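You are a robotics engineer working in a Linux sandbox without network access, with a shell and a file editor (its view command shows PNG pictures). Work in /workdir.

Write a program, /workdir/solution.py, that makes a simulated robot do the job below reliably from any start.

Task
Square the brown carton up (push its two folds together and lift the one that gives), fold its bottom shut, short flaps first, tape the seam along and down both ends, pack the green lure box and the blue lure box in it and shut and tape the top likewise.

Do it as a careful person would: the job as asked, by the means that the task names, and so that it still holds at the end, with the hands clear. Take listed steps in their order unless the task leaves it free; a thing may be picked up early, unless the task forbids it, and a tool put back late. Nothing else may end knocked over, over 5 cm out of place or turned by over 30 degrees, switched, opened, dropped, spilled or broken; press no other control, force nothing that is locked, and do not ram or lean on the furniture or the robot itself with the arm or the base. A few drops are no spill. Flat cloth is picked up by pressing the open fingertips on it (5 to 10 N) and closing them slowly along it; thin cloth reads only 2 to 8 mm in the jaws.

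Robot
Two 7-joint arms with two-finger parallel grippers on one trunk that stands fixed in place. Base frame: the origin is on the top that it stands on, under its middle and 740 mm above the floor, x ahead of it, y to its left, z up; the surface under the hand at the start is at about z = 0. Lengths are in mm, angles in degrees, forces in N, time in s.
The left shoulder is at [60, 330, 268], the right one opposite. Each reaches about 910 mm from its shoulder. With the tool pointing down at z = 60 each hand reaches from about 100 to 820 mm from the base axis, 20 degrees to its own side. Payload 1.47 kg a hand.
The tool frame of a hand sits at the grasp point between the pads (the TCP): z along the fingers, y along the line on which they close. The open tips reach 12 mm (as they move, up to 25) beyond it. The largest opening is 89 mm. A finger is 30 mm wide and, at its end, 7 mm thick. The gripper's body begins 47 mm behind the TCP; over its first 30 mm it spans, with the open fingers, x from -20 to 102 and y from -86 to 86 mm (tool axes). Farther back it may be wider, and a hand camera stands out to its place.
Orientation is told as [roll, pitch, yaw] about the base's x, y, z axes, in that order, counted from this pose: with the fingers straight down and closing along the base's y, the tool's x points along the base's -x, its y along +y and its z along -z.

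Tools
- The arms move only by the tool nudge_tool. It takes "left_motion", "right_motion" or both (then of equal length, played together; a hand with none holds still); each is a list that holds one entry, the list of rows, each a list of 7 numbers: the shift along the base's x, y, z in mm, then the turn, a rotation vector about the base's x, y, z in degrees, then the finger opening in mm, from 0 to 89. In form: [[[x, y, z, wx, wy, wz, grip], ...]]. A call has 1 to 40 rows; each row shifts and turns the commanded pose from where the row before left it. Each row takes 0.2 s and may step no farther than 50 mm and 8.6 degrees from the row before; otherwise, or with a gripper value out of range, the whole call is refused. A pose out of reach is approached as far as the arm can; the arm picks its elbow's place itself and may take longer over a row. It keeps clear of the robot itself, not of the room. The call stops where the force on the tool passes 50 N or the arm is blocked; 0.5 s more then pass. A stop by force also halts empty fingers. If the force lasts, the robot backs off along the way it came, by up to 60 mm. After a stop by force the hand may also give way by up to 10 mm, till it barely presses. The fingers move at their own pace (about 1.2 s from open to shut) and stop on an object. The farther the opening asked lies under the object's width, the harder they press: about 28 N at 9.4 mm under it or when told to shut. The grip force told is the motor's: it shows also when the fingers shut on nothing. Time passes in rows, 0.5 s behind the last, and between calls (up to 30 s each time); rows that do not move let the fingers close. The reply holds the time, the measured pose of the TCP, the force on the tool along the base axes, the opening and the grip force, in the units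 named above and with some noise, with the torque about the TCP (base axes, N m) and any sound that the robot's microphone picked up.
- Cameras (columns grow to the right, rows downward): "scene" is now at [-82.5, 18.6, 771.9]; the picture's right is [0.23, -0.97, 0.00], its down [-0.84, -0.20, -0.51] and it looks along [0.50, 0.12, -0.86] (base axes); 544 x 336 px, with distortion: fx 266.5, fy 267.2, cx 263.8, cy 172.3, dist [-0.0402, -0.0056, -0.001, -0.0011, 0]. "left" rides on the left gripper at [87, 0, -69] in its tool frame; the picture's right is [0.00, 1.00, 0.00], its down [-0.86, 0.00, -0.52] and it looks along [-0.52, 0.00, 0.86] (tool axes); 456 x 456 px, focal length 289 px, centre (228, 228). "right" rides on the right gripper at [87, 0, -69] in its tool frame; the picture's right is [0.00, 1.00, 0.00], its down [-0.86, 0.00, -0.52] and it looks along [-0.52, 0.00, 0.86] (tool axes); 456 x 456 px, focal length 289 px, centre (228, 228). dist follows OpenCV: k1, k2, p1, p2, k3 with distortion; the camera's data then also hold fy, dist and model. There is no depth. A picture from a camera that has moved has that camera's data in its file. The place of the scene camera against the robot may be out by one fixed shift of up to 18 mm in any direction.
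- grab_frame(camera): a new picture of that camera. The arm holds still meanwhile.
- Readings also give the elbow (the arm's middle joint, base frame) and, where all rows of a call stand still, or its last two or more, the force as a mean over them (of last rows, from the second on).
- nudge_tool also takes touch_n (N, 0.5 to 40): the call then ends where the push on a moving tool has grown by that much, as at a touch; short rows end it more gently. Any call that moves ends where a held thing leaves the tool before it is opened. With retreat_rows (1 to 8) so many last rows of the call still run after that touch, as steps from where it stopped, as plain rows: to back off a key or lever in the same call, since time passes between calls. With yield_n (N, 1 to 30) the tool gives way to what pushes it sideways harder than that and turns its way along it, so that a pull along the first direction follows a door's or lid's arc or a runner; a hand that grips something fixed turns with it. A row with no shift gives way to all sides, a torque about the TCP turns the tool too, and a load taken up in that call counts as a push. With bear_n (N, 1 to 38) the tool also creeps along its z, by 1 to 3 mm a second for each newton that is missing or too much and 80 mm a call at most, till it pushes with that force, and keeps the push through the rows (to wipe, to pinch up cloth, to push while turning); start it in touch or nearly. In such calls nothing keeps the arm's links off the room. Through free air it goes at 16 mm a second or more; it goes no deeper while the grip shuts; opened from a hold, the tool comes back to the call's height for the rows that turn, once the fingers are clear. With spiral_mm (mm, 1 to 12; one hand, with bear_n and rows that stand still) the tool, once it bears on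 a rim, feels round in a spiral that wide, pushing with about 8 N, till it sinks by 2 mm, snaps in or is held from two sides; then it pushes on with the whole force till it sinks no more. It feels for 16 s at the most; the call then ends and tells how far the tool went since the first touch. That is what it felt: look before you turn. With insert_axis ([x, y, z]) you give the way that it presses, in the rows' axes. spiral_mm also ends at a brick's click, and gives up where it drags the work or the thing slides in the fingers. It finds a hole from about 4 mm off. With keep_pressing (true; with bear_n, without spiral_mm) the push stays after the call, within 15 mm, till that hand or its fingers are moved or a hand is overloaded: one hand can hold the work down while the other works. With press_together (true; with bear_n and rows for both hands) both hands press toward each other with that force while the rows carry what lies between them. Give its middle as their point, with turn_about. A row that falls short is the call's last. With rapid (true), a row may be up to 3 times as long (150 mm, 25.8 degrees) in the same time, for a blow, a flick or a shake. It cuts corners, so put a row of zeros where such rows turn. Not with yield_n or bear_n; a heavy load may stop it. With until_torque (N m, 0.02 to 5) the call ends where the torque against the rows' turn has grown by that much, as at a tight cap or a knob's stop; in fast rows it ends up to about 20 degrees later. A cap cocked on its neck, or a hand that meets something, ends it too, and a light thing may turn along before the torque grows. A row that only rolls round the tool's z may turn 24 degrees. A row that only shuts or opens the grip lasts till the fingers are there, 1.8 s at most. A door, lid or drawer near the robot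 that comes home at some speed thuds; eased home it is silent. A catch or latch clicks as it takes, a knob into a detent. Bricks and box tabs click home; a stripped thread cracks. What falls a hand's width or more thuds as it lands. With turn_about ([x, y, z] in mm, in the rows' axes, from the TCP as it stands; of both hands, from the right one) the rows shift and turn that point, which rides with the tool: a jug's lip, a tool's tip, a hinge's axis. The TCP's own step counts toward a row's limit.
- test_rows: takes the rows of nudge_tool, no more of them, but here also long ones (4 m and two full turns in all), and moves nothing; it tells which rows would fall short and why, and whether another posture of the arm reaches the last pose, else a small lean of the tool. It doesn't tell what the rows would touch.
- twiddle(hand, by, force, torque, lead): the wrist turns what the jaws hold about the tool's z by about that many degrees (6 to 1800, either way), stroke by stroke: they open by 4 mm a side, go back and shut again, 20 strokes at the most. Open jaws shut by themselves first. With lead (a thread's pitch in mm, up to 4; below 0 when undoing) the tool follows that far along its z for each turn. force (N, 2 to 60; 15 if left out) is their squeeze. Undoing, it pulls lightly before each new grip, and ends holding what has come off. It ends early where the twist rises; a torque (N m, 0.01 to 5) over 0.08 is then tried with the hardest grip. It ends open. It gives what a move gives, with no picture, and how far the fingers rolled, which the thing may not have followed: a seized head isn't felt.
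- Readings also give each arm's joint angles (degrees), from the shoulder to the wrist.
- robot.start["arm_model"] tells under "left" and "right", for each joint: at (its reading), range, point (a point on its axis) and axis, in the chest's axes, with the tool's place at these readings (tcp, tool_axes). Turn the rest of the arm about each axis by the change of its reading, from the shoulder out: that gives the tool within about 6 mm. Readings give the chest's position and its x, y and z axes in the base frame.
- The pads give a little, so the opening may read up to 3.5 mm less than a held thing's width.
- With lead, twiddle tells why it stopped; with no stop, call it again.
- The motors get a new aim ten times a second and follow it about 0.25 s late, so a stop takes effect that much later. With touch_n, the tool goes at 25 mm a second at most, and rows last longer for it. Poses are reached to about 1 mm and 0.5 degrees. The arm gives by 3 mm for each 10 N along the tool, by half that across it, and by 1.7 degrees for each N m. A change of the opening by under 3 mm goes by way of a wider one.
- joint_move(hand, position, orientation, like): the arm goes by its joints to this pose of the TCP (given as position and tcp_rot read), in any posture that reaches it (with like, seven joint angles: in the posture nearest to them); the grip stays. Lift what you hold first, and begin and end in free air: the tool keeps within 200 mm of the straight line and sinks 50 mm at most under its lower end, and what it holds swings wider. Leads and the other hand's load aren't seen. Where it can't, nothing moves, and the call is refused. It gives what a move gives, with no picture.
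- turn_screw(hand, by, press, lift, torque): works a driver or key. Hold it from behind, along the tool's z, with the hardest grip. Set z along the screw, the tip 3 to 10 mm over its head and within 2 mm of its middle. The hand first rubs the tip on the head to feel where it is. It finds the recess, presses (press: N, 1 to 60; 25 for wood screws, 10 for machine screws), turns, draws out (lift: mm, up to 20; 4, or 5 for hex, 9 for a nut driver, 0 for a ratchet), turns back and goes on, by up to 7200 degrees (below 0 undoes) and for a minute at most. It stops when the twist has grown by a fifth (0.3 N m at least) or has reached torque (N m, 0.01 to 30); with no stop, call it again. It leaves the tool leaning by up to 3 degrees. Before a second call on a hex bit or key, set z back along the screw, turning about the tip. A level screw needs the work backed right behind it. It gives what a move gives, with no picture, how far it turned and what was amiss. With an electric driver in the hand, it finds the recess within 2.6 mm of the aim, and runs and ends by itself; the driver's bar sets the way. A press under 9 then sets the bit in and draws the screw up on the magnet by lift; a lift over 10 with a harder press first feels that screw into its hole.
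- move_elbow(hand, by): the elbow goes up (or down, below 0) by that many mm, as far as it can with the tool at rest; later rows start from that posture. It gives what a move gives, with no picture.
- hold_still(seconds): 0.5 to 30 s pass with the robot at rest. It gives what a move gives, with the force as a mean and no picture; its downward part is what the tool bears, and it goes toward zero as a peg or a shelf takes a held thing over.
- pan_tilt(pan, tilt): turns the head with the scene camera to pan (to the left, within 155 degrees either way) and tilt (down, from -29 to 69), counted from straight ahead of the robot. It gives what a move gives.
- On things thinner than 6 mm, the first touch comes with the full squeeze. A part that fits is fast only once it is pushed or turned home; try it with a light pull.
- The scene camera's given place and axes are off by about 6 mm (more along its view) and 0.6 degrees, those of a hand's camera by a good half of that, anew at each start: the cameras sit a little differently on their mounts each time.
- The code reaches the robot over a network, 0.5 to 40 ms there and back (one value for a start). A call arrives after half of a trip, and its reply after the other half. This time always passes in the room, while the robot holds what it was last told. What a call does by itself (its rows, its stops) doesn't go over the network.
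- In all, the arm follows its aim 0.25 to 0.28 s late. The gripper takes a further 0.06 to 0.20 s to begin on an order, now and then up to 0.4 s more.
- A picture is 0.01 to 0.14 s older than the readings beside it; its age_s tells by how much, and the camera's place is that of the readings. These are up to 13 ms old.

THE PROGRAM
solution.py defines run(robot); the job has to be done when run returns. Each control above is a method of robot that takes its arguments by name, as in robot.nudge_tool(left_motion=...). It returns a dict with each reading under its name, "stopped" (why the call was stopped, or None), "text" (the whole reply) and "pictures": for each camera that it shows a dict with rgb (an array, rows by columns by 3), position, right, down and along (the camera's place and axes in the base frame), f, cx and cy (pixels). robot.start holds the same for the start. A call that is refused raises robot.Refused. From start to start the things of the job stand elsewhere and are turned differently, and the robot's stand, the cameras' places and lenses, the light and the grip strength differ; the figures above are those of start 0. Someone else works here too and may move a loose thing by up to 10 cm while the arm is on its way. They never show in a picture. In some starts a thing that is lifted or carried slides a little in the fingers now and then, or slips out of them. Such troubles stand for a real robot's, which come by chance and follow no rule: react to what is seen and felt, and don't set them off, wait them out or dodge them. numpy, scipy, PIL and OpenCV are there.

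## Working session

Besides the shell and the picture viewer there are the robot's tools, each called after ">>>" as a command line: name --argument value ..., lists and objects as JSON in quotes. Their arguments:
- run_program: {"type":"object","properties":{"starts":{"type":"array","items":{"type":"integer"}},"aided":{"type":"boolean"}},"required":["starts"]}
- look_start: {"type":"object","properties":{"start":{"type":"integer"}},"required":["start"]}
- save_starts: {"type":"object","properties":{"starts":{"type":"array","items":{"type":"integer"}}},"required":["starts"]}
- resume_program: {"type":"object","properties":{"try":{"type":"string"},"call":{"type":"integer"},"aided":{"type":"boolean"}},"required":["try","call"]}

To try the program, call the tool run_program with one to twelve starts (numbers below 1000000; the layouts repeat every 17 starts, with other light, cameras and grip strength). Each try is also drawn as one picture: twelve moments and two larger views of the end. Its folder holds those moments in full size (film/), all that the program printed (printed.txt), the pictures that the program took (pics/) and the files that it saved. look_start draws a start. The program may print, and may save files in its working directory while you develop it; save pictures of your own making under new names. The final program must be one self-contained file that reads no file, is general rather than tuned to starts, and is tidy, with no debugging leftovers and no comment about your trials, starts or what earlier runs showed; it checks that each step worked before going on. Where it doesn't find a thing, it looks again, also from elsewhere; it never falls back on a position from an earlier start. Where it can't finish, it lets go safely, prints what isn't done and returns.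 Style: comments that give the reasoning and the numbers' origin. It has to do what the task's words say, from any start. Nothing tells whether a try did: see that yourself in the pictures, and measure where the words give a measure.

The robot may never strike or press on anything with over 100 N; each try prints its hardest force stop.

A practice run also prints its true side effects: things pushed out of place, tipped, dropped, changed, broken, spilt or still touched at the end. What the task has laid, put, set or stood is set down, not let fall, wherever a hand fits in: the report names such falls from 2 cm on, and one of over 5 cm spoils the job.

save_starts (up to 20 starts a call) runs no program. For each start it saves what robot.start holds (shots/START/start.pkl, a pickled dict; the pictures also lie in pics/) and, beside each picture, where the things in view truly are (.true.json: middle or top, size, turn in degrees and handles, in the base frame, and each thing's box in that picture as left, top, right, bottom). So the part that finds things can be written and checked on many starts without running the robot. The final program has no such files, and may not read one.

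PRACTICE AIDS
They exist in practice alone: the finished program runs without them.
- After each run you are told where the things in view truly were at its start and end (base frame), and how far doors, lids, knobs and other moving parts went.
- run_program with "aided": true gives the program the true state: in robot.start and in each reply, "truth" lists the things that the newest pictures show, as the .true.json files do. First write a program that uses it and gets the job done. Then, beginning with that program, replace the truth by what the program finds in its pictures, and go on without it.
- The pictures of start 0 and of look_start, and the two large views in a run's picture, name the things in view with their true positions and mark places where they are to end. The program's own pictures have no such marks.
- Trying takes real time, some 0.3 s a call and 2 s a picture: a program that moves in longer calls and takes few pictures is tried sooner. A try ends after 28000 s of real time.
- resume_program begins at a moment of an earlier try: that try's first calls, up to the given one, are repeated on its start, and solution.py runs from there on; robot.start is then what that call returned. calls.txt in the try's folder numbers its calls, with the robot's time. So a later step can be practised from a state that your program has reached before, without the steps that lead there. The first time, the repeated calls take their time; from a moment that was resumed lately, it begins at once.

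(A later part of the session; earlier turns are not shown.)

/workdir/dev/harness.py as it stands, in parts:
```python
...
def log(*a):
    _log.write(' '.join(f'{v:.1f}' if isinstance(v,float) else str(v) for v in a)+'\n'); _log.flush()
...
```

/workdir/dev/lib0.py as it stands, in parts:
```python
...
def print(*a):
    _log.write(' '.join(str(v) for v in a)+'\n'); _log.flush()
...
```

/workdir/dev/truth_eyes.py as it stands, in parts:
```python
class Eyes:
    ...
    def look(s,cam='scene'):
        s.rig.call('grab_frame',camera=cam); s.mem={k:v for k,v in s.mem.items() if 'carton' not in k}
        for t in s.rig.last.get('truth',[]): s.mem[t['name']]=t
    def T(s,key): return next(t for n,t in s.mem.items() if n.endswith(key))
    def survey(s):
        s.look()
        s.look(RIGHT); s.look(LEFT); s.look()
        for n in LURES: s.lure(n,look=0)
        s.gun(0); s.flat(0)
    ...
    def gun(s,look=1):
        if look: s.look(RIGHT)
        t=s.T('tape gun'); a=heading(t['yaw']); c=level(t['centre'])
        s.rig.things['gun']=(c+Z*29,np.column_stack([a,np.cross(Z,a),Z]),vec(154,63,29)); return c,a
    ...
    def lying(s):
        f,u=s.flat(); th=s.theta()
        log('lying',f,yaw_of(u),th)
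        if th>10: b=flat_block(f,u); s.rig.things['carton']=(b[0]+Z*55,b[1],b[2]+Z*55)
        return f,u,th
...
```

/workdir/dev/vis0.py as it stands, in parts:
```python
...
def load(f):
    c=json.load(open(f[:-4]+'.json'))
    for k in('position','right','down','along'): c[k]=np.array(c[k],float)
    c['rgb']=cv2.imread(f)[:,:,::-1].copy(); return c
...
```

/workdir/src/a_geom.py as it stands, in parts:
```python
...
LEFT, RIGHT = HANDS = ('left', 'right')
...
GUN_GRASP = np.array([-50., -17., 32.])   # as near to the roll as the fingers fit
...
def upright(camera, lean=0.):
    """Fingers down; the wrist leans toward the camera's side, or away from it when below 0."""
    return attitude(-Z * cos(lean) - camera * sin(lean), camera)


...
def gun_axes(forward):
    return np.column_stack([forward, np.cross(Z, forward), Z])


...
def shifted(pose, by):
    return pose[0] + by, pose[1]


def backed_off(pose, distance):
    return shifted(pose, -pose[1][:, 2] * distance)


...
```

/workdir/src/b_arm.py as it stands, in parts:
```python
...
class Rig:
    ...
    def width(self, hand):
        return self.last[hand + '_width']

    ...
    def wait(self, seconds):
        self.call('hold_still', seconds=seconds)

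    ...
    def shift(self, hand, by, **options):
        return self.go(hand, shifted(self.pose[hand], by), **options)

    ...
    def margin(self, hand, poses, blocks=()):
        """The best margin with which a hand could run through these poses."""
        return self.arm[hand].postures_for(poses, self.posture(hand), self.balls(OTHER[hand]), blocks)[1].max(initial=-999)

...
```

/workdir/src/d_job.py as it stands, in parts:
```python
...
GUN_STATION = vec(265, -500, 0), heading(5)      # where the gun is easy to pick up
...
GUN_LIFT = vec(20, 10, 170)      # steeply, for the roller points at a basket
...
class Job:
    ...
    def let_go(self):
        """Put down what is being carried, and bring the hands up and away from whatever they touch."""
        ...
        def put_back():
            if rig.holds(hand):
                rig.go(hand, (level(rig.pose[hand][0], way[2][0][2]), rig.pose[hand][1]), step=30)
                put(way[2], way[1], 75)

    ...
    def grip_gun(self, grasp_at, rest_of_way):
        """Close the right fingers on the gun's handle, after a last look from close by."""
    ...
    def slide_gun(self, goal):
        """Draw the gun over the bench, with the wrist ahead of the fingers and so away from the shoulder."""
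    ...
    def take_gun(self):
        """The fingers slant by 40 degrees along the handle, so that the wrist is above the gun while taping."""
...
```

```bash
cd /workdir/runs; ls -la --time-style=full-iso 058_start7/log.txt 058_start0/log.txt; grep -n "=====\|TROUBLE\|standing\|lying\|STOP" 058_start7/log.txt | cut -c1-200; tail -12 058_start7/log.txt | cut -c1-200; tail -12 058_start0/log.txt | cut -c1-200
```

```text
-rw-r--r-- 1 agent agent   709 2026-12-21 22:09:58.744252207 +0000 058_start0/log.txt
-rw-r--r-- 1 agent agent 10618 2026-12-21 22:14:55.836366327 +0000 058_start7/log.txt
1:===== 0 look over the bench call 0
5:===== 1 make room call 7
6:lying [114.2 -33.    0. ] 108.0 2.0
15:#21 23s nudge L [100 119  36] F[0.4 0.1 1. ] w49.0 {'touch_n': 3} STOP row 6 (left hand): the force on the tool changed by as much as w 
19:lying [114.2 -33.    0. ] 108.0 2.0
20:===== 2 slide the carton into place call 27
21:lying [114.2 -33.    0. ] 108.0 2.0
24:#31 35s nudge L [ 153 -156   24] F[-0.3 -0.4  0.9] w88.6 {'touch_n': 3} STOP row 5 (left hand): the force on the tool changed by as much as w 
28:lying [311.1  98.6   0. ] 91.0 2.0
29:===== 3 set the head camera call 35
30:lying [311.1  98.6   0. ] 91.0 2.0
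35:===== 4 square the carton up call 43
36:lying [311.1  98.6   0. ] 91.0 2.0
42:#50 71s nudge R [ 317 -283   26] F[ 1.3 -0.7 -0.5] w0.0 {'touch_n': 8} STOP row 7 (right hand): the force on the tool changed by as much as  
52:===== 5 stand it bottom up call 59
53:lying [312.   98.1   0. ] 91.0 65.0
60:#67 142s nudge L [278  81 251] F[-0.3  0.9 -1.8] w3.6 {'touch_n': 2} STOP row 4 (left hand): the force on the tool changed by as much as w 
64:===== 6 set it square call 70
66:standing [276.  -31.5   0. ] 105.0 15.4
81:standing [299.  -35.7   0. ] 90.0 0.5
82:===== 7 fold the short bottom flaps call 85
84:standing [299.  -35.7   0. ] 90.0 0.5
93:===== 8 fold the long bottom flaps call 94
95:standing [300.  -34.4   0. ] 90.0 1.8
105:===== 9 tape the bottom call 104
113:standing [302.  -35.1   0. ] 90.0 0.8
114:#116 259s nudge L [302 446 331] F[ 1.   0.4 -0.1] w81.7  STOP row 1 (right hand): the held thing left the tool; the commanded  
115:TROUBLE stopped in row 1 (right hand): the held thing left the tool; the commanded pose is now the measured one ["('fold the long bottom flaps', self.fold_long_flaps), ('tape", 'rig.set_grip(left=
136:standing [302.  -35.1   0. ] 90.0 0.8
137:#143 296s nudge L [302 446 331] F[-0.6 -0.2 -0.1] w88.4  STOP row 1 (right hand): the held thing left the tool; the commanded  
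138:TROUBLE stopped in row 1 (right hand): the held thing left the tool; the commanded pose is now the measured one ["('fold the long bottom flaps', self.fold_long_flaps), ('tape", 'rig.set_grip(left=
143:TROUBLE the right hand cannot reach [ 236. -653.  118.] ["('fold the long bottom flaps', self.fold_long_flaps), ('tape", 'self.take_gun()']
145:===== end call 150
#140 295s nudge R [ 234 -507  204] F[-1.1  0.9 -0.5] w0.0   
  T brown@[225,-34,119]y-90.0t90 in@[302.0,-34.0,156.0]y-90.0 lbf:86.7 rbf:86.9
standing [302.  -35.1   0. ] 90.0 0.8
#143 296s nudge L [302 446 331] F[-0.6 -0.2 -0.1] w88.4  STOP row 1 (right hand): the held thing left the tool; the commanded  
TROUBLE stopped in row 1 (right hand): the held thing left the tool; the commanded pose is now the measured one ["('fold the long bottom flaps', self.fold_long_flaps), ('tape", 'rig.set_grip(left=89)'
  T brown@[225,-34,119]y-90.0t90 in@[302.0,-34.0,156.0]y-90.0 lbf:86.7 rbf:86.9
#145 298s nudge R [ 224 -507  292] F[ 0.  -1.1 -0.5] w0.0   
#146 300s joint R [ 345 -478  344] F[0.1 0.5 0. ] w0.0 q[ 15 -37 -29 125 -17  87  -8]   
#149 302s nudge R [ 345 -478  344] F[0.  0.2 0.2] w59.6   
TROUBLE the right hand cannot reach [ 236. -653.  118.] ["('fold the long bottom flaps', self.fold_long_flaps), ('tape", 'self.take_gun()']
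  T brown@[225,-34,119]y-90.0t90 in@[302.0,-34.0,156.0]y-90.0 lbf:86.7 rbf:86.9
===== end call 150
===== 0 look over the bench call 0
#1 1s pan_t   
#2 5s joint L [301 445 330] F[-0.7 -0.5 -0.4] w88.8 q[ 32 -56 -33 133 -27  96   7]   
#3 8s joint R [ 312 -336  128] F[-0.4  0.2 -0.2] w88.8 q[ 64 -29 -67 144 -19  75 -78]   
#4 10s joint R [ 345 -479  345] F[-0.2 -0.1 -0.4] w88.8 q[ 14 -38 -29 126 -17  86  -8]   
===== 1 make room call 8
lying [ 95.1 -30.3   0. ] 177.0 None
Traceback (most recent call last):     try: step(); break     sweep = [flat_block(*place) for place in self.drag_way(*self.eyes.lying()[:2], 10)]     if th>10: b=flat_block(f,u); s.rig.things['carton'
```

```bash
cd /workdir/runs; sed -n 105,145p 058_start7/log.txt | cut -c1-170; cat 058_start7/printed.txt | tail -5; ls 058_start7 | head -80 | tr '\n' ' '
```

```text
===== 9 tape the bottom call 104
#107 248s nudge R [ 345 -478  344] F[ 0.8  1.3 -0.3] w59.9   
#108 251s joint R [ 204 -544  111] F[ 0.3 -0.8 -0.1] w59.9 q[ -79  -24   -6  166   45   57 -133]   
#110 252s nudge R [ 204 -543   67] F[-0.6  0.2 -0.2] w59.9   
#111 255s nudge R [ 234 -536   33] F[-0.5  0.  -0.2] w59.9 {'touch_n': 6}  
#112 256s nudge R [ 233 -535   33] F[ 0.1 -0.1 -0.1] w22.3   
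#113 258s nudge R [ 251 -525  202] F[ 0.1 -0.7 -0.6] w0.3   
  T brown@[225,-34,119]y-90.0t90 in@[302.0,-34.0,156.0]y-90.0 lbf:86.7 rbf:86.9
standing [302.  -35.1   0. ] 90.0 0.8
#116 259s nudge L [302 446 331] F[ 1.   0.4 -0.1] w81.7  STOP row 1 (right hand): the held thing left the tool; the commanded  
TROUBLE stopped in row 1 (right hand): the held thing left the tool; the commanded pose is now the measured one ["('fold the long bottom flaps', self.fold_long_flaps), ('
  T brown@[225,-34,119]y-90.0t90 in@[302.0,-34.0,156.0]y-90.0 lbf:86.7 rbf:86.9
#118 260s nudge R [ 242 -529  293] F[-0.6 -0.6 -0.2] w0.3   
#119 263s joint R [ 345 -478  345] F[ 0.6  0.4 -0.3] w0.3 q[ 15 -38 -30 126 -16  87  -8]   
#122 265s nudge R [ 345 -478  344] F[ 0.2 -0.3  0.3] w60.1   
#123 268s joint R [ 277 -618  118] F[0.  0.1 0.7] w60.1 q[-121  -40   81  145   20   47   83]   
#125 269s nudge R [ 276 -617   73] F[ 0.2 -0.7  0. ] w60.1   
#126 272s nudge R [ 260 -631   33] F[-1.   0.8  0.1] w60.1 {'touch_n': 6}  
#127 273s nudge R [ 260 -631   33] F[0.8 0.3 0. ] w22.1   
#128 276s nudge R [ 189 -524   33] F[ 0.8  0.6 -0.1] w22.1   
#129 278s nudge R [ 189 -524   33] F[ 0.1 -1.4  0.6] w54.8   
#130 279s nudge R [ 208 -520  123] F[-0.2 -0.1 -0.6] w54.8   
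#131 282s joint R [ 345 -478  345] F[0.2 0.3 1.1] w54.8 q[ 15 -38 -30 125 -16  87  -8]   
#133 283s nudge R [ 345 -478  345] F[0.7 0.1 0.4] w59.6   
#134 286s joint R [ 129 -529  262] F[0.1 0.1 0.2] w59.6 q[-15 -69 -30 150 -30  97 -39]   
#135 288s joint R [ 187 -524  112] F[0.2 0.3 0.7] w59.6 q[-41 -80 -82 176 -47  58 -62]   
#137 290s nudge R [ 185 -525   67] F[ 0.1 -0.8  1.1] w59.6   
#138 292s nudge R [ 213 -521   31] F[ 0.4  0.8 -0.3] w59.6 {'touch_n': 6}  
#139 294s nudge R [ 214 -521   31] F[-0.8  0.6  1.5] w22.0   
#140 295s nudge R [ 234 -507  204] F[-1.1  0.9 -0.5] w0.0   
  T brown@[225,-34,119]y-90.0t90 in@[302.0,-34.0,156.0]y-90.0 lbf:86.7 rbf:86.9
standing [302.  -35.1   0. ] 90.0 0.8
#143 296s nudge L [302 446 331] F[-0.6 -0.2 -0.1] w88.4  STOP row 1 (right hand): the held thing left the tool; the commanded  
TROUBLE stopped in row 1 (right hand): the held thing left the tool; the commanded pose is now the measured one ["('fold the long bottom flaps', self.fold_long_flaps), ('
  T brown@[225,-34,119]y-90.0t90 in@[302.0,-34.0,156.0]y-90.0 lbf:86.7 rbf:86.9
#145 298s nudge R [ 224 -507  292] F[ 0.  -1.1 -0.5] w0.0   
#146 300s joint R [ 345 -478  344] F[0.1 0.5 0. ] w0.0 q[ 15 -37 -29 125 -17  87  -8]   
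#149 302s nudge R [ 345 -478  344] F[0.  0.2 0.2] w59.6   
TROUBLE the right hand cannot reach [ 236. -653.  118.] ["('fold the long bottom flaps', self.fold_long_flaps), ('tape", 'self.take_gun()']
  T brown@[225,-34,119]y-90.0t90 in@[302.0,-34.0,156.0]y-90.0 lbf:86.7 rbf:86.9
===== end call 150
calls.txt film film.png frame_004.pkl frame_005.pkl frame_006.pkl frame_007.pkl frame_008.pkl frame_009.pkl frame_010.pkl frame_011.pkl frame_014.pkl frame_025.pkl frame_026.pkl frame_027.pkl frame_028.pkl frame_035.pkl frame_036.pkl frame_038.pkl frame_040.pkl frame_043.pkl frame_044.pkl frame_060.pkl frame_071.pkl frame_085.pkl frame_086.pkl frame_095.pkl frame_105.pkl frame_106.pkl frame_109.pkl frame_114.pkl frame_115.pkl frame_117.pkl frame_120.pkl frame_121.pkl frame_124.pkl frame_132.pkl frame_136.pkl frame_141.pkl frame_142.pkl frame_144.pkl frame_147.pkl frame_148.pkl frame_150.pkl log.txt pics printed.txt solution.py 
```

View /workdir/runs/058_start7/film.png

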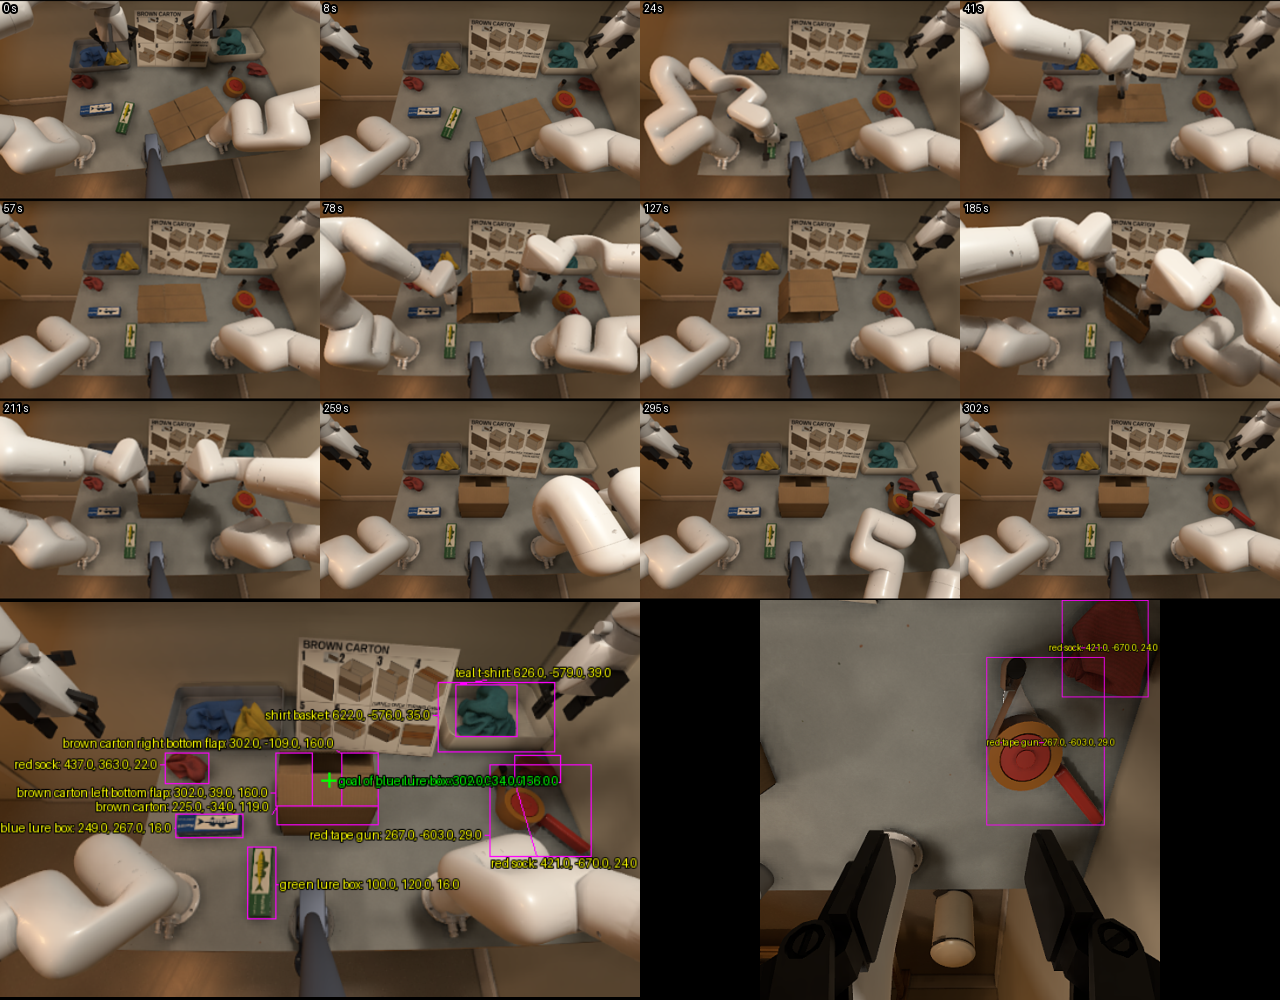

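```bash
cd /workdir/runs; for r in 04[4-9]* 05[0-7]*; do if grep -q "w2[12]\.[0-9]" $r/log.txt 2>/dev/null; then echo "--- $r"; grep -m1 -B3 -A3 " R .*w2[12]\.[0-9]" $r/log.txt | cut -c1-130; fi; done
```

```text
--- 044_start12
--- 045_start12
--- 048_start7
#94 235s nudge R [ 340 -480  340] F[ 0.3  0.1 -1.8] w54.9   
#95 238s joint R [ 195 -547  118] F[0.2 0.3 0.3] w54.9 q[ -80  -25   -7  166   42   59 -132]   
#96 240s nudge R [ 233 -535   32] F[0.1 0.  0.3] w54.9   
#97 241s nudge R [ 233 -535   32] F[1.1 0.  0.5] w22.0   
#98 243s nudge R [ 383 -505  182] F[-0.9 -0.7 -3.4] w22.0   
  T blue@[249,267,16]y92.0t0 brown@[225,-32,119]y-89.0t90 green@[100,120,16]y-180.0t0 in@[302.0,-31.0,156.0]y-89.0 lbf:86.2 lw:89.
standing [302. -31.   0.] 91.0
--- 049_start7
#95 232s nudge R [ 340 -480  340] F[ 0.9  0.3 -0.3] w54.8   
#96 235s joint R [ 195 -547  118] F[0.1 0.1 0.7] w54.8 q[ -80  -25   -7  166   42   59 -133]   
#97 237s nudge R [ 233 -535   32] F[-0.3  0.5 -0.1] w54.8   
#98 238s nudge R [ 233 -535   32] F[-0.1 -0.3  0. ] w22.4   
#99 240s nudge R [ 346 -511  147] F[ 0.  -1.   0.1] w0.0  STOP row 8 (right hand): the held thing left the tool; the commanded  
#100 241s nudge R [ 383 -505  180] F[-0.1  0.5  0.3] w0.0   
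  T brown@[225,-32,119]y-89.0t90 lbf:86.3 rbf:86.3
--- 050_start7
#95 232s nudge R [ 340 -480  340] F[ 0.9  0.3 -0.3] w54.8   
#96 235s joint R [ 195 -547  117] F[0.1 0.1 0.7] w54.8 q[ -80  -25   -7  166   42   59 -132]   
#97 237s nudge R [ 233 -535   32] F[-0.4 -0.5 -0.2] w54.8   
#98 239s nudge R [ 233 -535   32] F[ 0.4 -0.3 -0.2] w22.4   
#99 241s nudge R [ 346 -508  159] F[-3.6 -0.4 -4.6] w22.4  STOP row 8 (right hand): the force on the tool passed its limit at 55 
#100 243s joint R [ 341 -480  341] F[ 0.5 -0.2 -3.7] w22.4 q[-62 -35  24 126  13  86 -42]   
#102 244s nudge R [ 340 -480  340] F[0.2 0.6 0.6] w54.7  thud  
--- 051_start7
#95 232s nudge R [ 340 -480  340] F[ 0.9  0.3 -0.3] w54.8   
#96 235s joint R [ 204 -544   91] F[0.1 0.1 0.7] w54.8 q[ -78  -20   -5  167   48   53 -137]   
#97 237s nudge R [ 233 -535   32] F[-0.3  0.6 -0.2] w54.8   
#98 238s nudge R [ 232 -535   32] F[-0.6 -0.5 -0.2] w22.4   
#99 240s nudge R [ 253 -522  202] F[ 0.1 -0.8 -4.4] w22.4   
  T brown@[225,-32,119]y-89.0t90 lbf:86.3 rbf:86.3
standing [302.  -30.7   0. ] 91.0
--- 057_start7
#278 534s nudge R [ 340 -480  340] F[ 0.8 -0.1  0.1] w54.4   
#279 536s joint R [ 209 -544   92] F[-0.9  0.6  0.4] w54.4 q[ -77  -20   -5  167   49   53 -137]   
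#280 538s nudge R [ 237 -534   32] F[ 1.   0.6 -0.1] w54.4   
#281 539s nudge R [ 237 -534   32] F[ 0.7  0.2 -0.2] w22.0   
#282 541s nudge R [ 257 -524  201] F[-0.4  0.3 -4.5] w22.0   
  T blue@[300,-12,55]y106.0t0 brown@[377,-27,45]y-104.0t90 green@[301,-15,23]y106.0t0 in@[302.0,-8.0,8.0]y-104.0
standing [302.  -8.   0.] 76.0
```

```bash
cd /workdir/runs/058_start7; python3 - <<'E'
import pickle,glob,numpy as np,cv2
ims=[]
for n in (109,114,120,124,136,141):
    d=pickle.load(open(f'frame_{n}.pkl','rb'))
    print(n,d['camera'],[ (t['centre'],t['yaw'],t.get('tilt')) for t in d['last']['truth'] if 'gun' in t['name']],d['last']['right_grip_force'])
    ims.append(d['pic']['rgb'][:,:,::-1])
cv2.imwrite('/workdir/v/a.png',np.clip(np.vstack([np.hstack(ims[:3]),np.hstack(ims[3:])])*1.5,0,255).astype(np.uint8))
E
sed -n 108,116p calls.txt | cut -c1-250
```

```text
109 right [([275.0, -505.0, 29.0], 17.0, 0)] 0.0
114 right [([310.0, -570.0, 29.0], 38.0, 0)] 20.1
120 right [([310.0, -570.0, 29.0], 38.0, 0)] 19.4
124 right [([310.0, -570.0, 29.0], 38.0, 0)] 0.0
136 right [([263.0, -500.0, 29.0], 5.0, 0)] 0.0
141 right [([266.0, -602.0, 30.0], 41.0, 1)] 1.3
108 248.1 s nudge_tool
109 251.4 s joint_move
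110 251.4 s grab_frame
111 252.3 s nudge_tool
112 254.7 s nudge_tool
113 256.2 s nudge_tool
114 257.9 s nudge_tool
115 257.9 s grab_frame
116 257.9 s grab_frame
```

View /workdir/v/a.png

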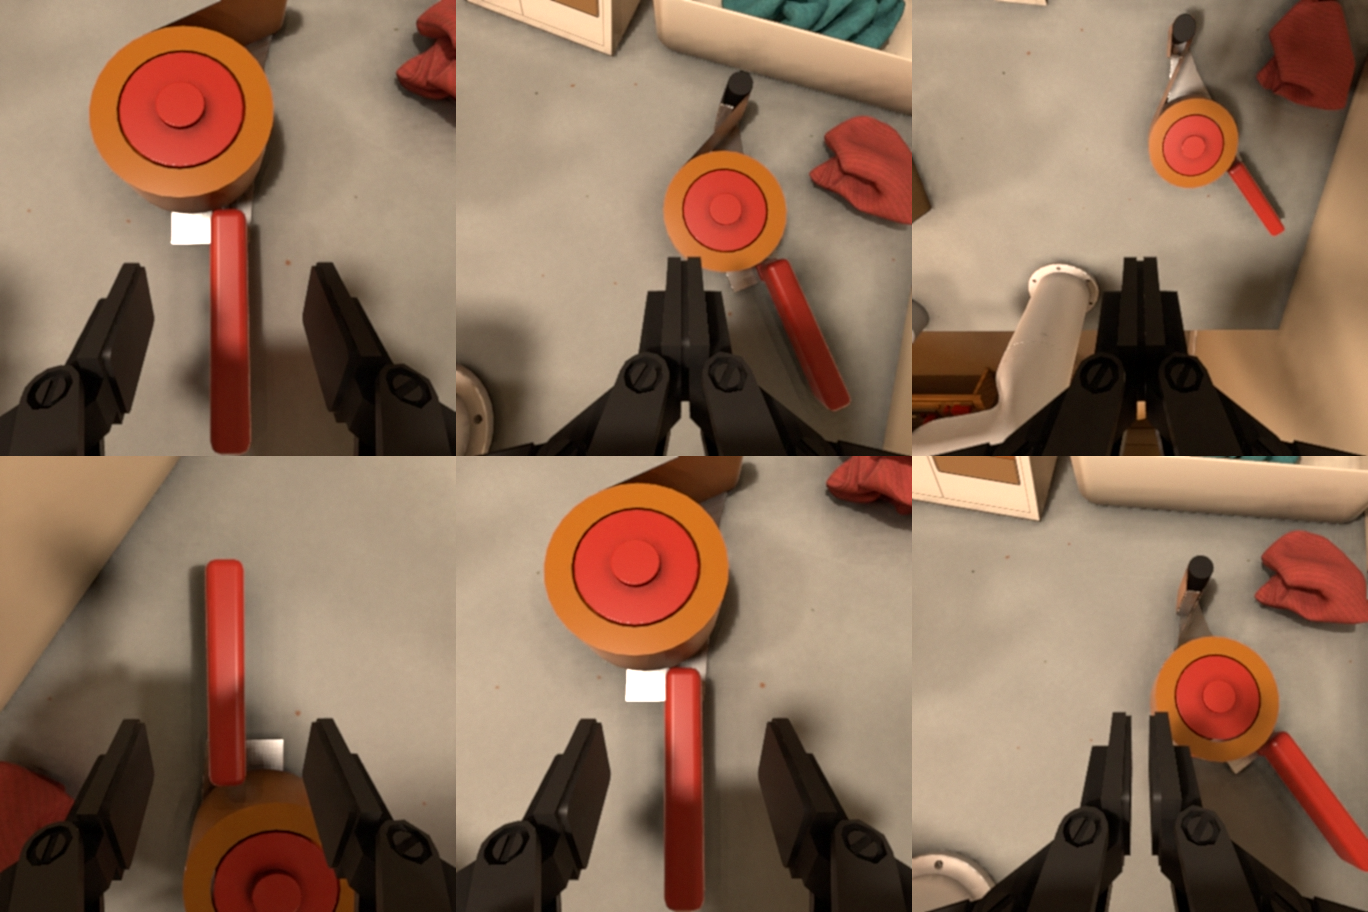

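```bash
cd /workdir/dev; python3 - <<'E'
import pickle
d=pickle.load(open('/workdir/runs/058_start7/frame_109.pkl','rb'))
print([t for t in d['last']['truth'] if 'gun' in t['name']]); print(d['pic'].keys()); print(d['last'].keys())
E
sed -i 's/        f,u=s.flat(); th=s.theta()$/        f,u=s.flat(); th=s.theta() or 2./' truth_eyes.py
cat > g5.py <<'E'
def prepare(job): pass
def _exp(job):
    rig=job.rig; job.survey()
    def rep(tag):
        job.eyes.look(RIGHT); t=job.eyes.T('tape gun'); log('   ',tag,t['centre'],t['yaw'],'tilt',t['tilt'],'grip',rig.last['right_grip_force'],'M',rig.last['right_moment'])
    def grasp_at(origin, forward): return origin + gun_axes(forward) @ GUN_GRASP, upright(forward, -40)
    grasp = grasp_at(*job.eyes.gun())
    if rig.margin(RIGHT, [shifted(backed_off(grasp, 45), Z * 45), grasp, shifted(grasp, GUN_LIFT)]) < 15: job.slide_gun(GUN_STATION)
    job.grip_gun(grasp_at, lambda *place: [shifted(grasp_at(*place), GUN_LIFT)]); rep('grip')
    for i in range(3):
        rig.shift(RIGHT,Z*12,step=4,settle=2); rep('up')
    rig.wait(5); rep('wait')
    rig.shift(RIGHT,Z*100,step=30); rep('fast')
Job.steps=lambda s:[('exp',lambda:_exp(s))]
E
./b 0 0 0 g5.py
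```

```text
[{'name': 'red tape gun', 'centre': [275.0, -505.0, 29.0], 'size': [307.0, 125.0, 58.0], 'yaw': 17.0, 'tilt': 0, 'foot_top_z': [0.0, 58.0], 'handles': [[191.0, -549.0, 29.0]]}]
dict_keys(['position', 'right', 'down', 'along', 'f', 'cx', 'cy', 'age_s', 'rgb'])
dict_keys(['stopped', 'time_s', 'left_position', 'left_tcp_rot', 'left_wrist_force', 'left_moment', 'left_width', 'left_grip_force', 'left_joint angles', 'left_elbow', 'right_position', 'right_tcp_rot', 'right_wrist_force', 'right_moment', 'right_width', 'right_grip_force', 'right_joint angles', 'right_elbow', 'chest position', 'chest axes', 'head pan, tilt', 'truth', 'arm_model', 'taken', 'left_mean force', 'right_mean force', "left joints allow a turn about the tool's z of", 'stopped in row 6 (left hand)', 'stopped in row 5 (left hand)', "right joints allow a turn about the tool's z of", 'stopped in row 7 (right hand)', 'stopped in row 4 (left hand)'])
ok
```

>>> run_program --starts '[7,0,1,2]' --aided true

```text
start 7: the program ran to its end; ended at 29 s after 26 calls; force stops 0; side effects: tape gun is still touched; picture: runs/059_start7/film.png
truly, at the start (base frame, mm): green lure box middle [192.0, 120.0, 16.0], turned 162.0 degrees; brown carton inside top [113.0, -149.0, 79.0], turned -72.0 degrees; blue lure box middle [249.0, 267.0, 16.0], turned 92.0 degrees; carton leaflet middle [596.0, -173.0, 133.0], turned -96.0 degrees; brown carton back top flap middle [272.0, -254.0, 11.0], turned to 0.0 degrees (shut 90.0, open 0.0); yellow wiping cloth middle [581.0, 176.0, 22.0]; brown carton back wall middle [195.0, -280.0, 11.0], turned to 178.0 degrees (shut 90.0, open 0.0); brown carton front top flap middle [225.0, -112.0, 2.0], turned to 0.0 degrees (shut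 90.0, open 0.0); brown carton left top flap middle [210.0, -80.0, 8.0], turned to 0.0 degrees (shut 90.0, open 0.0); red sock middle [437.0, 363.0, 22.0]; red tape gun middle [275.0, -505.0, 29.0], turned 17.0 degrees; washing basket middle [622.0, 264.0, 25.0], turned -90.0 degrees; brown carton back bottom flap middle [118.0, -305.0, 11.0], turned to 0.0 degrees (shut 90.0, open 0.0); brown carton left wall middle [137.0, -104.0, 8.0], turned to 2.0 degrees (shut 90.0, open 0.0); blue wiping cloth middle [623.0, 319.0, 21.0]
truly, at the end (base frame, mm): green lure box middle [192.0, 120.0, 16.0], turned 162.0 degrees; brown carton inside top [113.0, -149.0, 79.0], turned -72.0 degrees; blue lure box middle [249.0, 267.0, 16.0], turned 92.0 degrees; red tape gun middle [278.0, -506.0, 159.0], turned 17.0 degrees; red sock middle [421.0, -670.0, 24.0]; brown carton right bottom flap middle [133.0, -337.0, 4.0], turned to -0.0 degrees (shut 90.0, open 0.0); brown carton right wall middle [206.0, -313.0, 4.0], turned to 2.0 degrees (shut 90.0, open 0.0); brown carton back bottom flap middle [118.0, -305.0, 11.0], turned to 0.0 degrees (shut 90.0, open 0.0); brown carton back wall middle [195.0, -280.0, 11.0], turned to 178.0 degrees (shut 90.0, open 0.0); brown carton back top flap middle [272.0, -254.0, 11.0], turned to 0.0 degrees (shut 90.0, open 0.0); red sock middle [437.0, 363.0, 22.0]; teal t-shirt middle [626.0, -579.0, 39.0]; shirt basket middle [622.0, -576.0, 35.0], turned -90.0 degrees; brown carton front bottom flap middle [71.0, -163.0, 2.0], turned to 0.0 degrees (shut 90.0, open 0.0)
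truly, parts that move: brown carton back top flap turns from 90 (shut) to 0 (open) degrees: 0 at the start, 0 to 0 on the way, 0 at the end; brown carton back wall turns from 90 (shut) to 0 (open) degrees: 178 at the start, 178 to 178 on the way, 178 at the end; brown carton front top flap turns from 90 (shut) to 0 (open) degrees: 0 at the start, 0 to 0 on the way, 0 at the end; brown carton left top flap turns from 90 (shut) to 0 (open) degrees: 0 at the start, 0 to 0 on the way, 0 at the end; brown carton back bottom flap turns from 90 (shut) to 0 (open) degrees: 0 at the start, 0 to 0 on the way, 0 at the end; brown carton left wall turns from 90 (shut) to 0 (open) degrees: 2 at the start, 2 to 2 on the way, 2 at the end; brown carton right top flap turns from 90 (shut) to 0 (open) degrees: -0 at the start, -0 to -0 on the way, -0 at the end; brown carton right wall turns from 90 (shut) to 0 (open) degrees: 2 at the start, 2 to 2 on the way, 2 at the end

start 0: the program ran to its end; ended at 34 s after 28 calls; force stops 0; side effects: tape gun is still touched; picture: runs/059_start0/film.png
truly, at the start (base frame, mm): green lure box middle [296.0, 145.0, 16.0], turned 12.0 degrees; brown carton inside top [203.0, -73.0, 79.0], turned -3.0 degrees; blue lure box middle [223.0, 287.0, 16.0], turned 149.0 degrees; carton leaflet middle [585.0, -163.0, 133.0], turned -86.0 degrees; red sock middle [437.0, 363.0, 22.0]; blue wiping cloth middle [624.0, 318.0, 21.0]; yellow wiping cloth middle [581.0, 176.0, 22.0]; washing basket middle [622.0, 264.0, 25.0], turned -90.0 degrees; teal t-shirt middle [626.0, -580.0, 39.0]; shirt basket middle [622.0, -576.0, 35.0], turned -90.0 degrees; brown carton back bottom flap middle [350.0, -125.0, 11.0],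 turned to 0.0 degrees (shut 90.0, open 0.0); brown carton back top flap middle [358.0, 38.0, 11.0], turned to 0.0 degrees (shut 90.0, open 0.0); brown carton back wall middle [354.0, -43.0, 11.0], turned to 178.0 degrees (shut 90.0, open 0.0); red sock middle [420.0, -670.0, 24.0]; brown carton front top flap middle [209.0, 45.0, 2.0], turned to 0.0 degrees (shut 90.0, open 0.0)
truly, at the end (base frame, mm): green lure box middle [296.0, 145.0, 16.0], turned 12.0 degrees; brown carton inside top [203.0, -73.0, 79.0], turned -3.0 degrees; blue lure box middle [223.0, 287.0, 16.0], turned 149.0 degrees; red tape gun middle [191.0, -510.0, 161.0], turned 12.0 degrees; red sock middle [420.0, -670.0, 24.0]; red sock middle [437.0, 363.0, 22.0]
truly, parts that move: brown carton back bottom flap turns from 90 (shut) to 0 (open) degrees: 0 at the start, 0 to 0 on the way, 0 at the end; brown carton back top flap turns from 90 (shut) to 0 (open) degrees: 0 at the start, 0 to 0 on the way, 0 at the end; brown carton back wall turns from 90 (shut) to 0 (open) degrees: 178 at the start, 178 to 178 on the way, 178 at the end; brown carton front top flap turns from 90 (shut) to 0 (open) degrees: 0 at the start, 0 to 0 on the way, 0 at the end; brown carton front bottom flap turns from 90 (shut) to 0 (open) degrees: 0 at the start, 0 to 0 on the way, 0 at the end; brown carton left bottom flap turns from 90 (shut) to 0 (open) degrees: 0 at the start, 0 to 0 on the way, 0 at the end; brown carton left wall turns from 90 (shut) to 0 (open) degrees: 2 at the start, 2 to 2 on the way, 2 at the end; brown carton right bottom flap turns from 90 (shut) to 0 (open) degrees: -0 at the start, -0 to -0 on the way, -0 at the end

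start 1: the program ran to its end; ended at 34 s after 28 calls; force stops 0; side effects: tape gun is still touched; picture: runs/059_start1/film.png
truly, at the start (base frame, mm): green lure box middle [79.0, 181.0, 16.0], turned 120.0 degrees; brown carton inside top [190.0, -74.0, 79.0], turned -63.0 degrees; blue lure box middle [270.0, 210.0, 16.0], turned -160.0 degrees; carton leaflet middle [569.0, -143.0, 133.0], turned -90.0 degrees; brown carton right top flap middle [377.0, -186.0, 4.0], turned to -0.0 degrees (shut 90.0, open 0.0); teal t-shirt middle [626.0, -580.0, 39.0]; red sock middle [437.0, 363.0, 22.0]; shirt basket middle [622.0, -576.0, 35.0], turned -90.0 degrees; brown carton back top flap middle [364.0, -153.0, 11.0], turned to 0.0 degrees (shut 90.0, open 0.0); brown carton back wall middle [292.0, -190.0, 11.0], turned to 178.0 degrees (shut 90.0, open 0.0); yellow wiping cloth middle [581.0, 176.0, 22.0]; blue wiping cloth middle [624.0, 318.0, 21.0]; washing basket middle [622.0, 264.0, 25.0], turned -90.0 degrees; brown carton back bottom flap middle [220.0, -227.0, 11.0], turned to 0.0 degrees (shut 90.0, open 0.0); red tape gun middle [214.0, -524.0, 29.0], turned 13.0 degrees; red sock middle [420.0, -670.0, 24.0]
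truly, at the end (base frame, mm): green lure box middle [79.0, 181.0, 16.0], turned 120.0 degrees; brown carton inside top [190.0, -74.0, 79.0], turned -63.0 degrees; blue lure box middle [270.0, 210.0, 16.0], turned -160.0 degrees; red tape gun middle [218.0, -521.0, 163.0], turned 13.0 degrees; red sock middle [420.0, -670.0, 24.0]; red sock middle [437.0, 363.0, 22.0]; brown carton back bottom flap middle [220.0, -227.0, 11.0], turned to 0.0 degrees (shut 90.0, open 0.0); brown carton back wall middle [292.0, -190.0, 11.0], turned to 178.0 degrees (shut 90.0, open 0.0)
truly, parts that move: brown carton right top flap turns from 90 (shut) to 0 (open) degrees: -0 at the start, -0 to -0 on the way, -0 at the end; brown carton back top flap turns from 90 (shut) to 0 (open) degrees: 0 at the start, 0 to 0 on the way, 0 at the end; brown carton back wall turns from 90 (shut) to 0 (open) degrees: 178 at the start, 178 to 178 on the way, 178 at the end; brown carton back bottom flap turns from 90 (shut) to 0 (open) degrees: 0 at the start, 0 to 0 on the way, 0 at the end; brown carton front bottom flap turns from 90 (shut) to 0 (open) degrees: 0 at the start, 0 to 0 on the way, 0 at the end; brown carton left bottom flap turns from 90 (shut) to 0 (open) degrees: 0 at the start, 0 to 0 on the way, 0 at the end; brown carton left wall turns from 90 (shut) to 0 (open) degrees: 2 at the start, 2 to 2 on the way, 2 at the end; brown carton front top flap turns from 90 (shut) to 0 (open) degrees: 0 at the start, 0 to 0 on the way, 0 at the end

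start 2: the program ran to its end; ended at 32 s after 27 calls; force stops 0; side effects: tape gun is still touched; picture: runs/059_start2/film.png
truly, at the start (base frame, mm): green lure box middle [273.0, 93.0, 16.0], turned -157.0 degrees; brown carton inside top [87.0, -77.0, 79.0], turned -90.0 degrees; blue lure box middle [276.0, 251.0, 16.0], turned -31.0 degrees; red sock middle [437.0, 363.0, 22.0]; yellow wiping cloth middle [581.0, 176.0, 22.0]; blue wiping cloth middle [624.0, 318.0, 21.0]; washing basket middle [622.0, 264.0, 25.0], turned -90.0 degrees; carton leaflet middle [620.0, -151.0, 133.0], turned -90.0 degrees; brown carton left top flap middle [202.0, -42.0, 8.0], turned to 0.0 degrees (shut 90.0, open 0.0); brown carton front top flap middle [206.0, -77.0, 2.0], turned to 0.0 degrees (shut 90.0, open 0.0); brown carton back top flap middle [206.0, -227.0, 11.0], turned to 0.0 degrees (shut 90.0, open 0.0); brown carton left wall middle [124.0, -42.0, 8.0], turned to 2.0 degrees (shut 90.0, open 0.0); brown carton back wall middle [124.0, -227.0, 11.0], turned to 178.0 degrees (shut 90.0, open 0.0)
truly, at the end (base frame, mm): green lure box middle [273.0, 93.0, 16.0], turned -157.0 degrees; brown carton inside top [87.0, -77.0, 79.0], turned -90.0 degrees; blue lure box middle [276.0, 251.0, 16.0], turned -31.0 degrees; red tape gun middle [175.0, -490.0, 160.0], turned 10.0 degrees; brown carton right wall middle [124.0, -262.0, 4.0], turned to 2.0 degrees (shut 90.0, open 0.0); brown carton right top flap middle [202.0, -262.0, 4.0], turned to -0.0 degrees (shut 90.0, open 0.0); brown carton back wall middle [124.0, -227.0, 11.0], turned to 178.0 degrees (shut 90.0, open 0.0); brown carton back top flap middle [206.0,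 -227.0, 11.0], turned to 0.0 degrees (shut 90.0, open 0.0); brown carton back bottom flap middle [43.0, -227.0, 11.0], turned to 0.0 degrees (shut 90.0, open 0.0); red sock middle [437.0, 363.0, 22.0]; red sock middle [420.0, -670.0, 24.0]
truly, parts that move: brown carton left top flap turns from 90 (shut) to 0 (open) degrees: 0 at the start, 0 to 0 on the way, 0 at the end; brown carton front top flap turns from 90 (shut) to 0 (open) degrees: 0 at the start, 0 to 0 on the way, 0 at the end; brown carton back top flap turns from 90 (shut) to 0 (open) degrees: 0 at the start, 0 to 0 on the way, 0 at the end; brown carton left wall turns from 90 (shut) to 0 (open) degrees: 2 at the start, 2 to 2 on the way, 2 at the end; brown carton back wall turns from 90 (shut) to 0 (open) degrees: 178 at the start, 178 to 178 on the way, 178 at the end; brown carton right top flap turns from 90 (shut) to 0 (open) degrees: -0 at the start, -0 to -0 on the way, -0 at the end; brown carton back bottom flap turns from 90 (shut) to 0 (open) degrees: 0 at the start, 0 to 0 on the way, 0 at the end; brown carton right wall turns from 90 (shut) to 0 (open) degrees: 2 at the start, 2 to 2 on the way, 2 at the end
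```

```bash
cd /workdir/runs; for d in 059*; do echo $d; grep "^    \|TROU\|Trace\|STOP" $d/log.txt | cut -c1-150; done
```

```text
059_start0
    grip [189.0, -511.0, 29.0] 12.0 tilt 0 grip 27.9 M [-0.07, -0.1, 0.02]
    up [191.0, -511.0, 38.0] 12.0 tilt 4 grip 28.1 M [-0.13, 0.2, 0.03]
    up [191.0, -511.0, 49.0] 12.0 tilt 7 grip 28.2 M [-0.16, 0.3, 0.01]
    up [190.0, -511.0, 61.0] 12.0 tilt 7 grip 28.1 M [-0.1, 0.29, 0.0]
    wait [190.0, -511.0, 61.0] 12.0 tilt 7 grip 27.6 M [-0.12, 0.33, 0.01]
    fast [191.0, -510.0, 161.0] 12.0 tilt 7 grip 27.5 M [-0.11, 0.3, 0.03]
059_start1
    grip [214.0, -524.0, 29.0] 13.0 tilt 0 grip 28.3 M [-0.16, -0.22, -0.08]
    up [215.0, -524.0, 39.0] 13.0 tilt 4 grip 27.6 M [-0.18, 0.26, -0.01]
    up [217.0, -524.0, 49.0] 12.0 tilt 7 grip 28.1 M [-0.16, 0.33, 0.03]
    up [217.0, -523.0, 62.0] 12.0 tilt 7 grip 27.7 M [-0.16, 0.27, -0.02]
    wait [217.0, -523.0, 62.0] 12.0 tilt 7 grip 28.4 M [-0.15, 0.3, -0.03]
    fast [218.0, -521.0, 163.0] 13.0 tilt 6 grip 28.3 M [-0.14, 0.32, 0.01]
059_start2
    grip [175.0, -491.0, 29.0] 10.0 tilt 0 grip 27.5 M [0.0, 0.0, 0.0]
    up [175.0, -491.0, 40.0] 10.0 tilt 1 grip 27.4 M [-0.12, 0.32, 0.01]
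    up [175.0, -491.0, 51.0] 10.0 tilt 2 grip 27.7 M [-0.14, 0.27, -0.01]
    up [174.0, -491.0, 62.0] 10.0 tilt 3 grip 27.6 M [-0.12, 0.28, -0.01]
    wait [175.0, -491.0, 60.0] 10.0 tilt 6 grip 27.9 M [-0.14, 0.27, 0.01]
    fast [175.0, -490.0, 160.0] 10.0 tilt 7 grip 27.7 M [-0.12, 0.25, -0.02]
059_start7
    grip [276.0, -505.0, 29.0] 17.0 tilt 0 grip 23.9 M [-0.16, -0.17, -0.01]
    up [277.0, -504.0, 39.0] 17.0 tilt 4 grip 23.7 M [-0.16, 0.3, 0.0]
    up [278.0, -505.0, 48.0] 17.0 tilt 7 grip 24.3 M [-0.18, 0.27, 0.0]
    up [278.0, -505.0, 60.0] 17.0 tilt 7 grip 23.5 M [-0.16, 0.3, 0.01]
    wait [278.0, -505.0, 60.0] 17.0 tilt 7 grip 23.6 M [-0.16, 0.27, 0.0]
    fast [278.0, -506.0, 159.0] 17.0 tilt 7 grip 23.8 M [-0.16, 0.31, 0.01]
```

```bash
cd /workdir/dev; python3 - <<'E'
import pickle,glob
for f in sorted(glob.glob('/workdir/runs/058_start7/frame_*.pkl')):
    d=pickle.load(open(f,'rb'))['last']
    if d['right_width']<5: print(f[-7:-4],d['right_width'],d['right_grip_force'],end=' | ')
E
cat > g6.py <<'E'
def prepare(job): pass
def _exp(job):
    rig=job.rig; job.survey()
    def rep(tag):
        job.eyes.look(RIGHT); t=job.eyes.T('tape gun'); log('   ',tag,t['centre'],t['yaw'],'tilt',t['tilt'],'w',rig.width(RIGHT),'grip',rig.last['right_grip_force'],'M',rig.last['right_moment'])
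    for i in range(6):
        try:
            job.take_gun(); rep('up'); rig.wait(1); rep('wait'); job.put_back(); rep('back')
        except Trouble as t:
            log('TROUBLE',t); job.let_go()
Job.steps=lambda s:[('exp',lambda:_exp(s))]
E
./b 0 0 0 g6.py
```

```text
060 0.0 18.0 | 071 0.0 18.1 | 095 0.2 19.0 | 114 0.3 20.1 | 115 0.3 20.1 | 117 0.3 20.0 | 120 0.3 19.4 | 121 0.3 19.4 | 141 0.0 1.3 | 142 0.0 1.3 | 144 0.0 19.2 | 147 0.0 19.6 | 148 0.0 19.6 | ok
```

>>> run_program --starts '[7,24]' --aided true

```text
start 7: the program ran to its end; ended at 168 s after 139 calls; force stops 0; side effects: none; picture: runs/060_start7/film.png
truly, at the start (base frame, mm): green lure box middle [192.0, 120.0, 16.0], turned 162.0 degrees; brown carton inside top [113.0, -149.0, 79.0], turned -72.0 degrees; blue lure box middle [249.0, 267.0, 16.0], turned 92.0 degrees; carton leaflet middle [596.0, -173.0, 133.0], turned -96.0 degrees; brown carton back top flap middle [272.0, -254.0, 11.0], turned to 0.0 degrees (shut 90.0, open 0.0); yellow wiping cloth middle [581.0, 176.0, 22.0]; brown carton back wall middle [195.0, -280.0, 11.0], turned to 178.0 degrees (shut 90.0, open 0.0); brown carton front top flap middle [225.0, -112.0, 2.0], turned to 0.0 degrees (shut 90.0, open 0.0); brown carton left top flap middle [210.0, -80.0, 8.0], turned to 0.0 degrees (shut 90.0, open 0.0); red sock middle [437.0, 363.0, 22.0]; red tape gun middle [275.0, -505.0, 29.0], turned 17.0 degrees; washing basket middle [622.0, 264.0, 25.0], turned -90.0 degrees; brown carton back bottom flap middle [118.0, -305.0, 11.0], turned to 0.0 degrees (shut 90.0, open 0.0); brown carton left wall middle [137.0, -104.0, 8.0], turned to 2.0 degrees (shut 90.0, open 0.0); blue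 wiping cloth middle [623.0, 319.0, 21.0]
truly, at the end (base frame, mm): green lure box middle [192.0, 120.0, 16.0], turned 162.0 degrees; brown carton inside top [113.0, -149.0, 79.0], turned -72.0 degrees; blue lure box middle [249.0, 267.0, 16.0], turned 92.0 degrees; red tape gun middle [285.0, -504.0, 29.0], turned 16.0 degrees; red sock middle [437.0, 363.0, 22.0]; red sock middle [421.0, -670.0, 24.0]; brown carton right top flap middle [280.0, -288.0, 4.0], turned to -0.0 degrees (shut 90.0, open 0.0); brown carton right wall middle [206.0, -313.0, 4.0], turned to 2.0 degrees (shut 90.0, open 0.0); brown carton back top flap middle [272.0, -254.0, 11.0], turned to 0.0 degrees (shut 90.0, open 0.0); brown carton back wall middle [195.0, -280.0, 11.0], turned to 178.0 degrees (shut 90.0, open 0.0); brown carton right bottom flap middle [133.0, -337.0, 4.0], turned to -0.0 degrees (shut 90.0, open 0.0); teal t-shirt middle [626.0, -579.0, 39.0]; brown carton back bottom flap middle [118.0, -305.0, 11.0], turned to 0.0 degrees (shut 90.0, open 0.0); shirt basket middle [622.0, -576.0, 35.0], turned -90.0 degrees
truly, parts that move: brown carton back top flap turns from 90 (shut) to 0 (open) degrees: 0 at the start, 0 to 0 on the way, 0 at the end; brown carton back wall turns from 90 (shut) to 0 (open) degrees: 178 at the start, 178 to 178 on the way, 178 at the end; brown carton front top flap turns from 90 (shut) to 0 (open) degrees: 0 at the start, 0 to 0 on the way, 0 at the end; brown carton left top flap turns from 90 (shut) to 0 (open) degrees: 0 at the start, 0 to 0 on the way, 0 at the end; brown carton back bottom flap turns from 90 (shut) to 0 (open) degrees: 0 at the start, 0 to 0 on the way, 0 at the end; brown carton left wall turns from 90 (shut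) to 0 (open) degrees: 2 at the start, 2 to 2 on the way, 2 at the end; brown carton right top flap turns from 90 (shut) to 0 (open) degrees: -0 at the start, -0 to -0 on the way, -0 at the end; brown carton right wall turns from 90 (shut) to 0 (open) degrees: 2 at the start, 2 to 2 on the way, 2 at the end

start 24: the program ran to its end; ended at 170 s after 139 calls; force stops 0; side effects: none; picture: runs/060_start24/film.png
truly, at the start (base frame, mm): green lure box middle [192.0, 120.0, 16.0], turned 162.0 degrees; brown carton inside top [113.0, -149.0, 79.0], turned -72.0 degrees; blue lure box middle [249.0, 267.0, 16.0], turned 92.0 degrees; yellow wiping cloth middle [581.0, 176.0, 22.0]; red sock middle [437.0, 363.0, 22.0]; carton leaflet middle [596.0, -173.0, 133.0], turned -96.0 degrees; brown carton back top flap middle [272.0, -254.0, 11.0], turned to 0.0 degrees (shut 90.0, open 0.0); washing basket middle [622.0, 264.0, 25.0], turned -90.0 degrees; brown carton front top flap middle [225.0, -112.0, 2.0], turned to 0.0 degrees (shut 90.0, open 0.0); brown carton left top flap middle [210.0, -80.0, 8.0], turned to 0.0 degrees (shut 90.0, open 0.0); blue wiping cloth middle [623.0, 319.0, 21.0]; brown carton back wall middle [195.0, -280.0, 11.0], turned to 178.0 degrees (shut 90.0, open 0.0); brown carton left wall middle [137.0, -104.0, 8.0], turned to 2.0 degrees (shut 90.0, open 0.0); brown carton back bottom flap middle [118.0, -305.0, 11.0], turned to 0.0 degrees (shut 90.0, open 0.0); brown carton left bottom flap middle [63.0, -129.0, 8.0], turned to 0.0 degrees (shut 90.0, open 0.0); brown carton front bottom flap middle [71.0, -163.0, 2.0], turned to 0.0 degrees (shut 90.0, open 0.0)
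truly, at the end (base frame, mm): green lure box middle [192.0, 120.0, 16.0], turned 162.0 degrees; brown carton inside top [113.0, -149.0, 79.0], turned -72.0 degrees; blue lure box middle [249.0, 267.0, 16.0], turned 92.0 degrees; red tape gun middle [289.0, -502.0, 29.0], turned 16.0 degrees; red sock middle [437.0, 363.0, 22.0]; red sock middle [421.0, -670.0, 24.0]; brown carton right top flap middle [280.0, -288.0, 4.0], turned to -0.0 degrees (shut 90.0, open 0.0); brown carton right wall middle [206.0, -313.0, 4.0], turned to 2.0 degrees (shut 90.0, open 0.0); brown carton back top flap middle [272.0, -254.0, 11.0], turned to 0.0 degrees (shut 90.0, open 0.0); brown carton back wall middle [195.0, -280.0, 11.0], turned to 178.0 degrees (shut 90.0, open 0.0); brown carton right bottom flap middle [133.0, -337.0, 4.0], turned to -0.0 degrees (shut 90.0, open 0.0); teal t-shirt middle [626.0, -579.0, 39.0]; brown carton back bottom flap middle [118.0, -305.0, 11.0], turned to 0.0 degrees (shut 90.0, open 0.0); shirt basket middle [622.0, -576.0, 35.0], turned -90.0 degrees
truly, parts that move: brown carton back top flap turns from 90 (shut) to 0 (open) degrees: 0 at the start, 0 to 0 on the way, 0 at the end; brown carton front top flap turns from 90 (shut) to 0 (open) degrees: 0 at the start, 0 to 0 on the way, 0 at the end; brown carton left top flap turns from 90 (shut) to 0 (open) degrees: 0 at the start, 0 to 0 on the way, 0 at the end; brown carton back wall turns from 90 (shut) to 0 (open) degrees: 178 at the start, 178 to 178 on the way, 178 at the end; brown carton left wall turns from 90 (shut) to 0 (open) degrees: 2 at the start, 2 to 2 on the way, 2 at the end; brown carton back bottom flap turns from 90 (shut) to 0 (open) degrees: 0 at the start, 0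 to 0 on the way, 0 at the end; brown carton left bottom flap turns from 90 (shut) to 0 (open) degrees: 0 at the start, 0 to 0 on the way, 0 at the end; brown carton front bottom flap turns from 90 (shut) to 0 (open) degrees: 0 at the start, 0 to 0 on the way, 0 at the end
```

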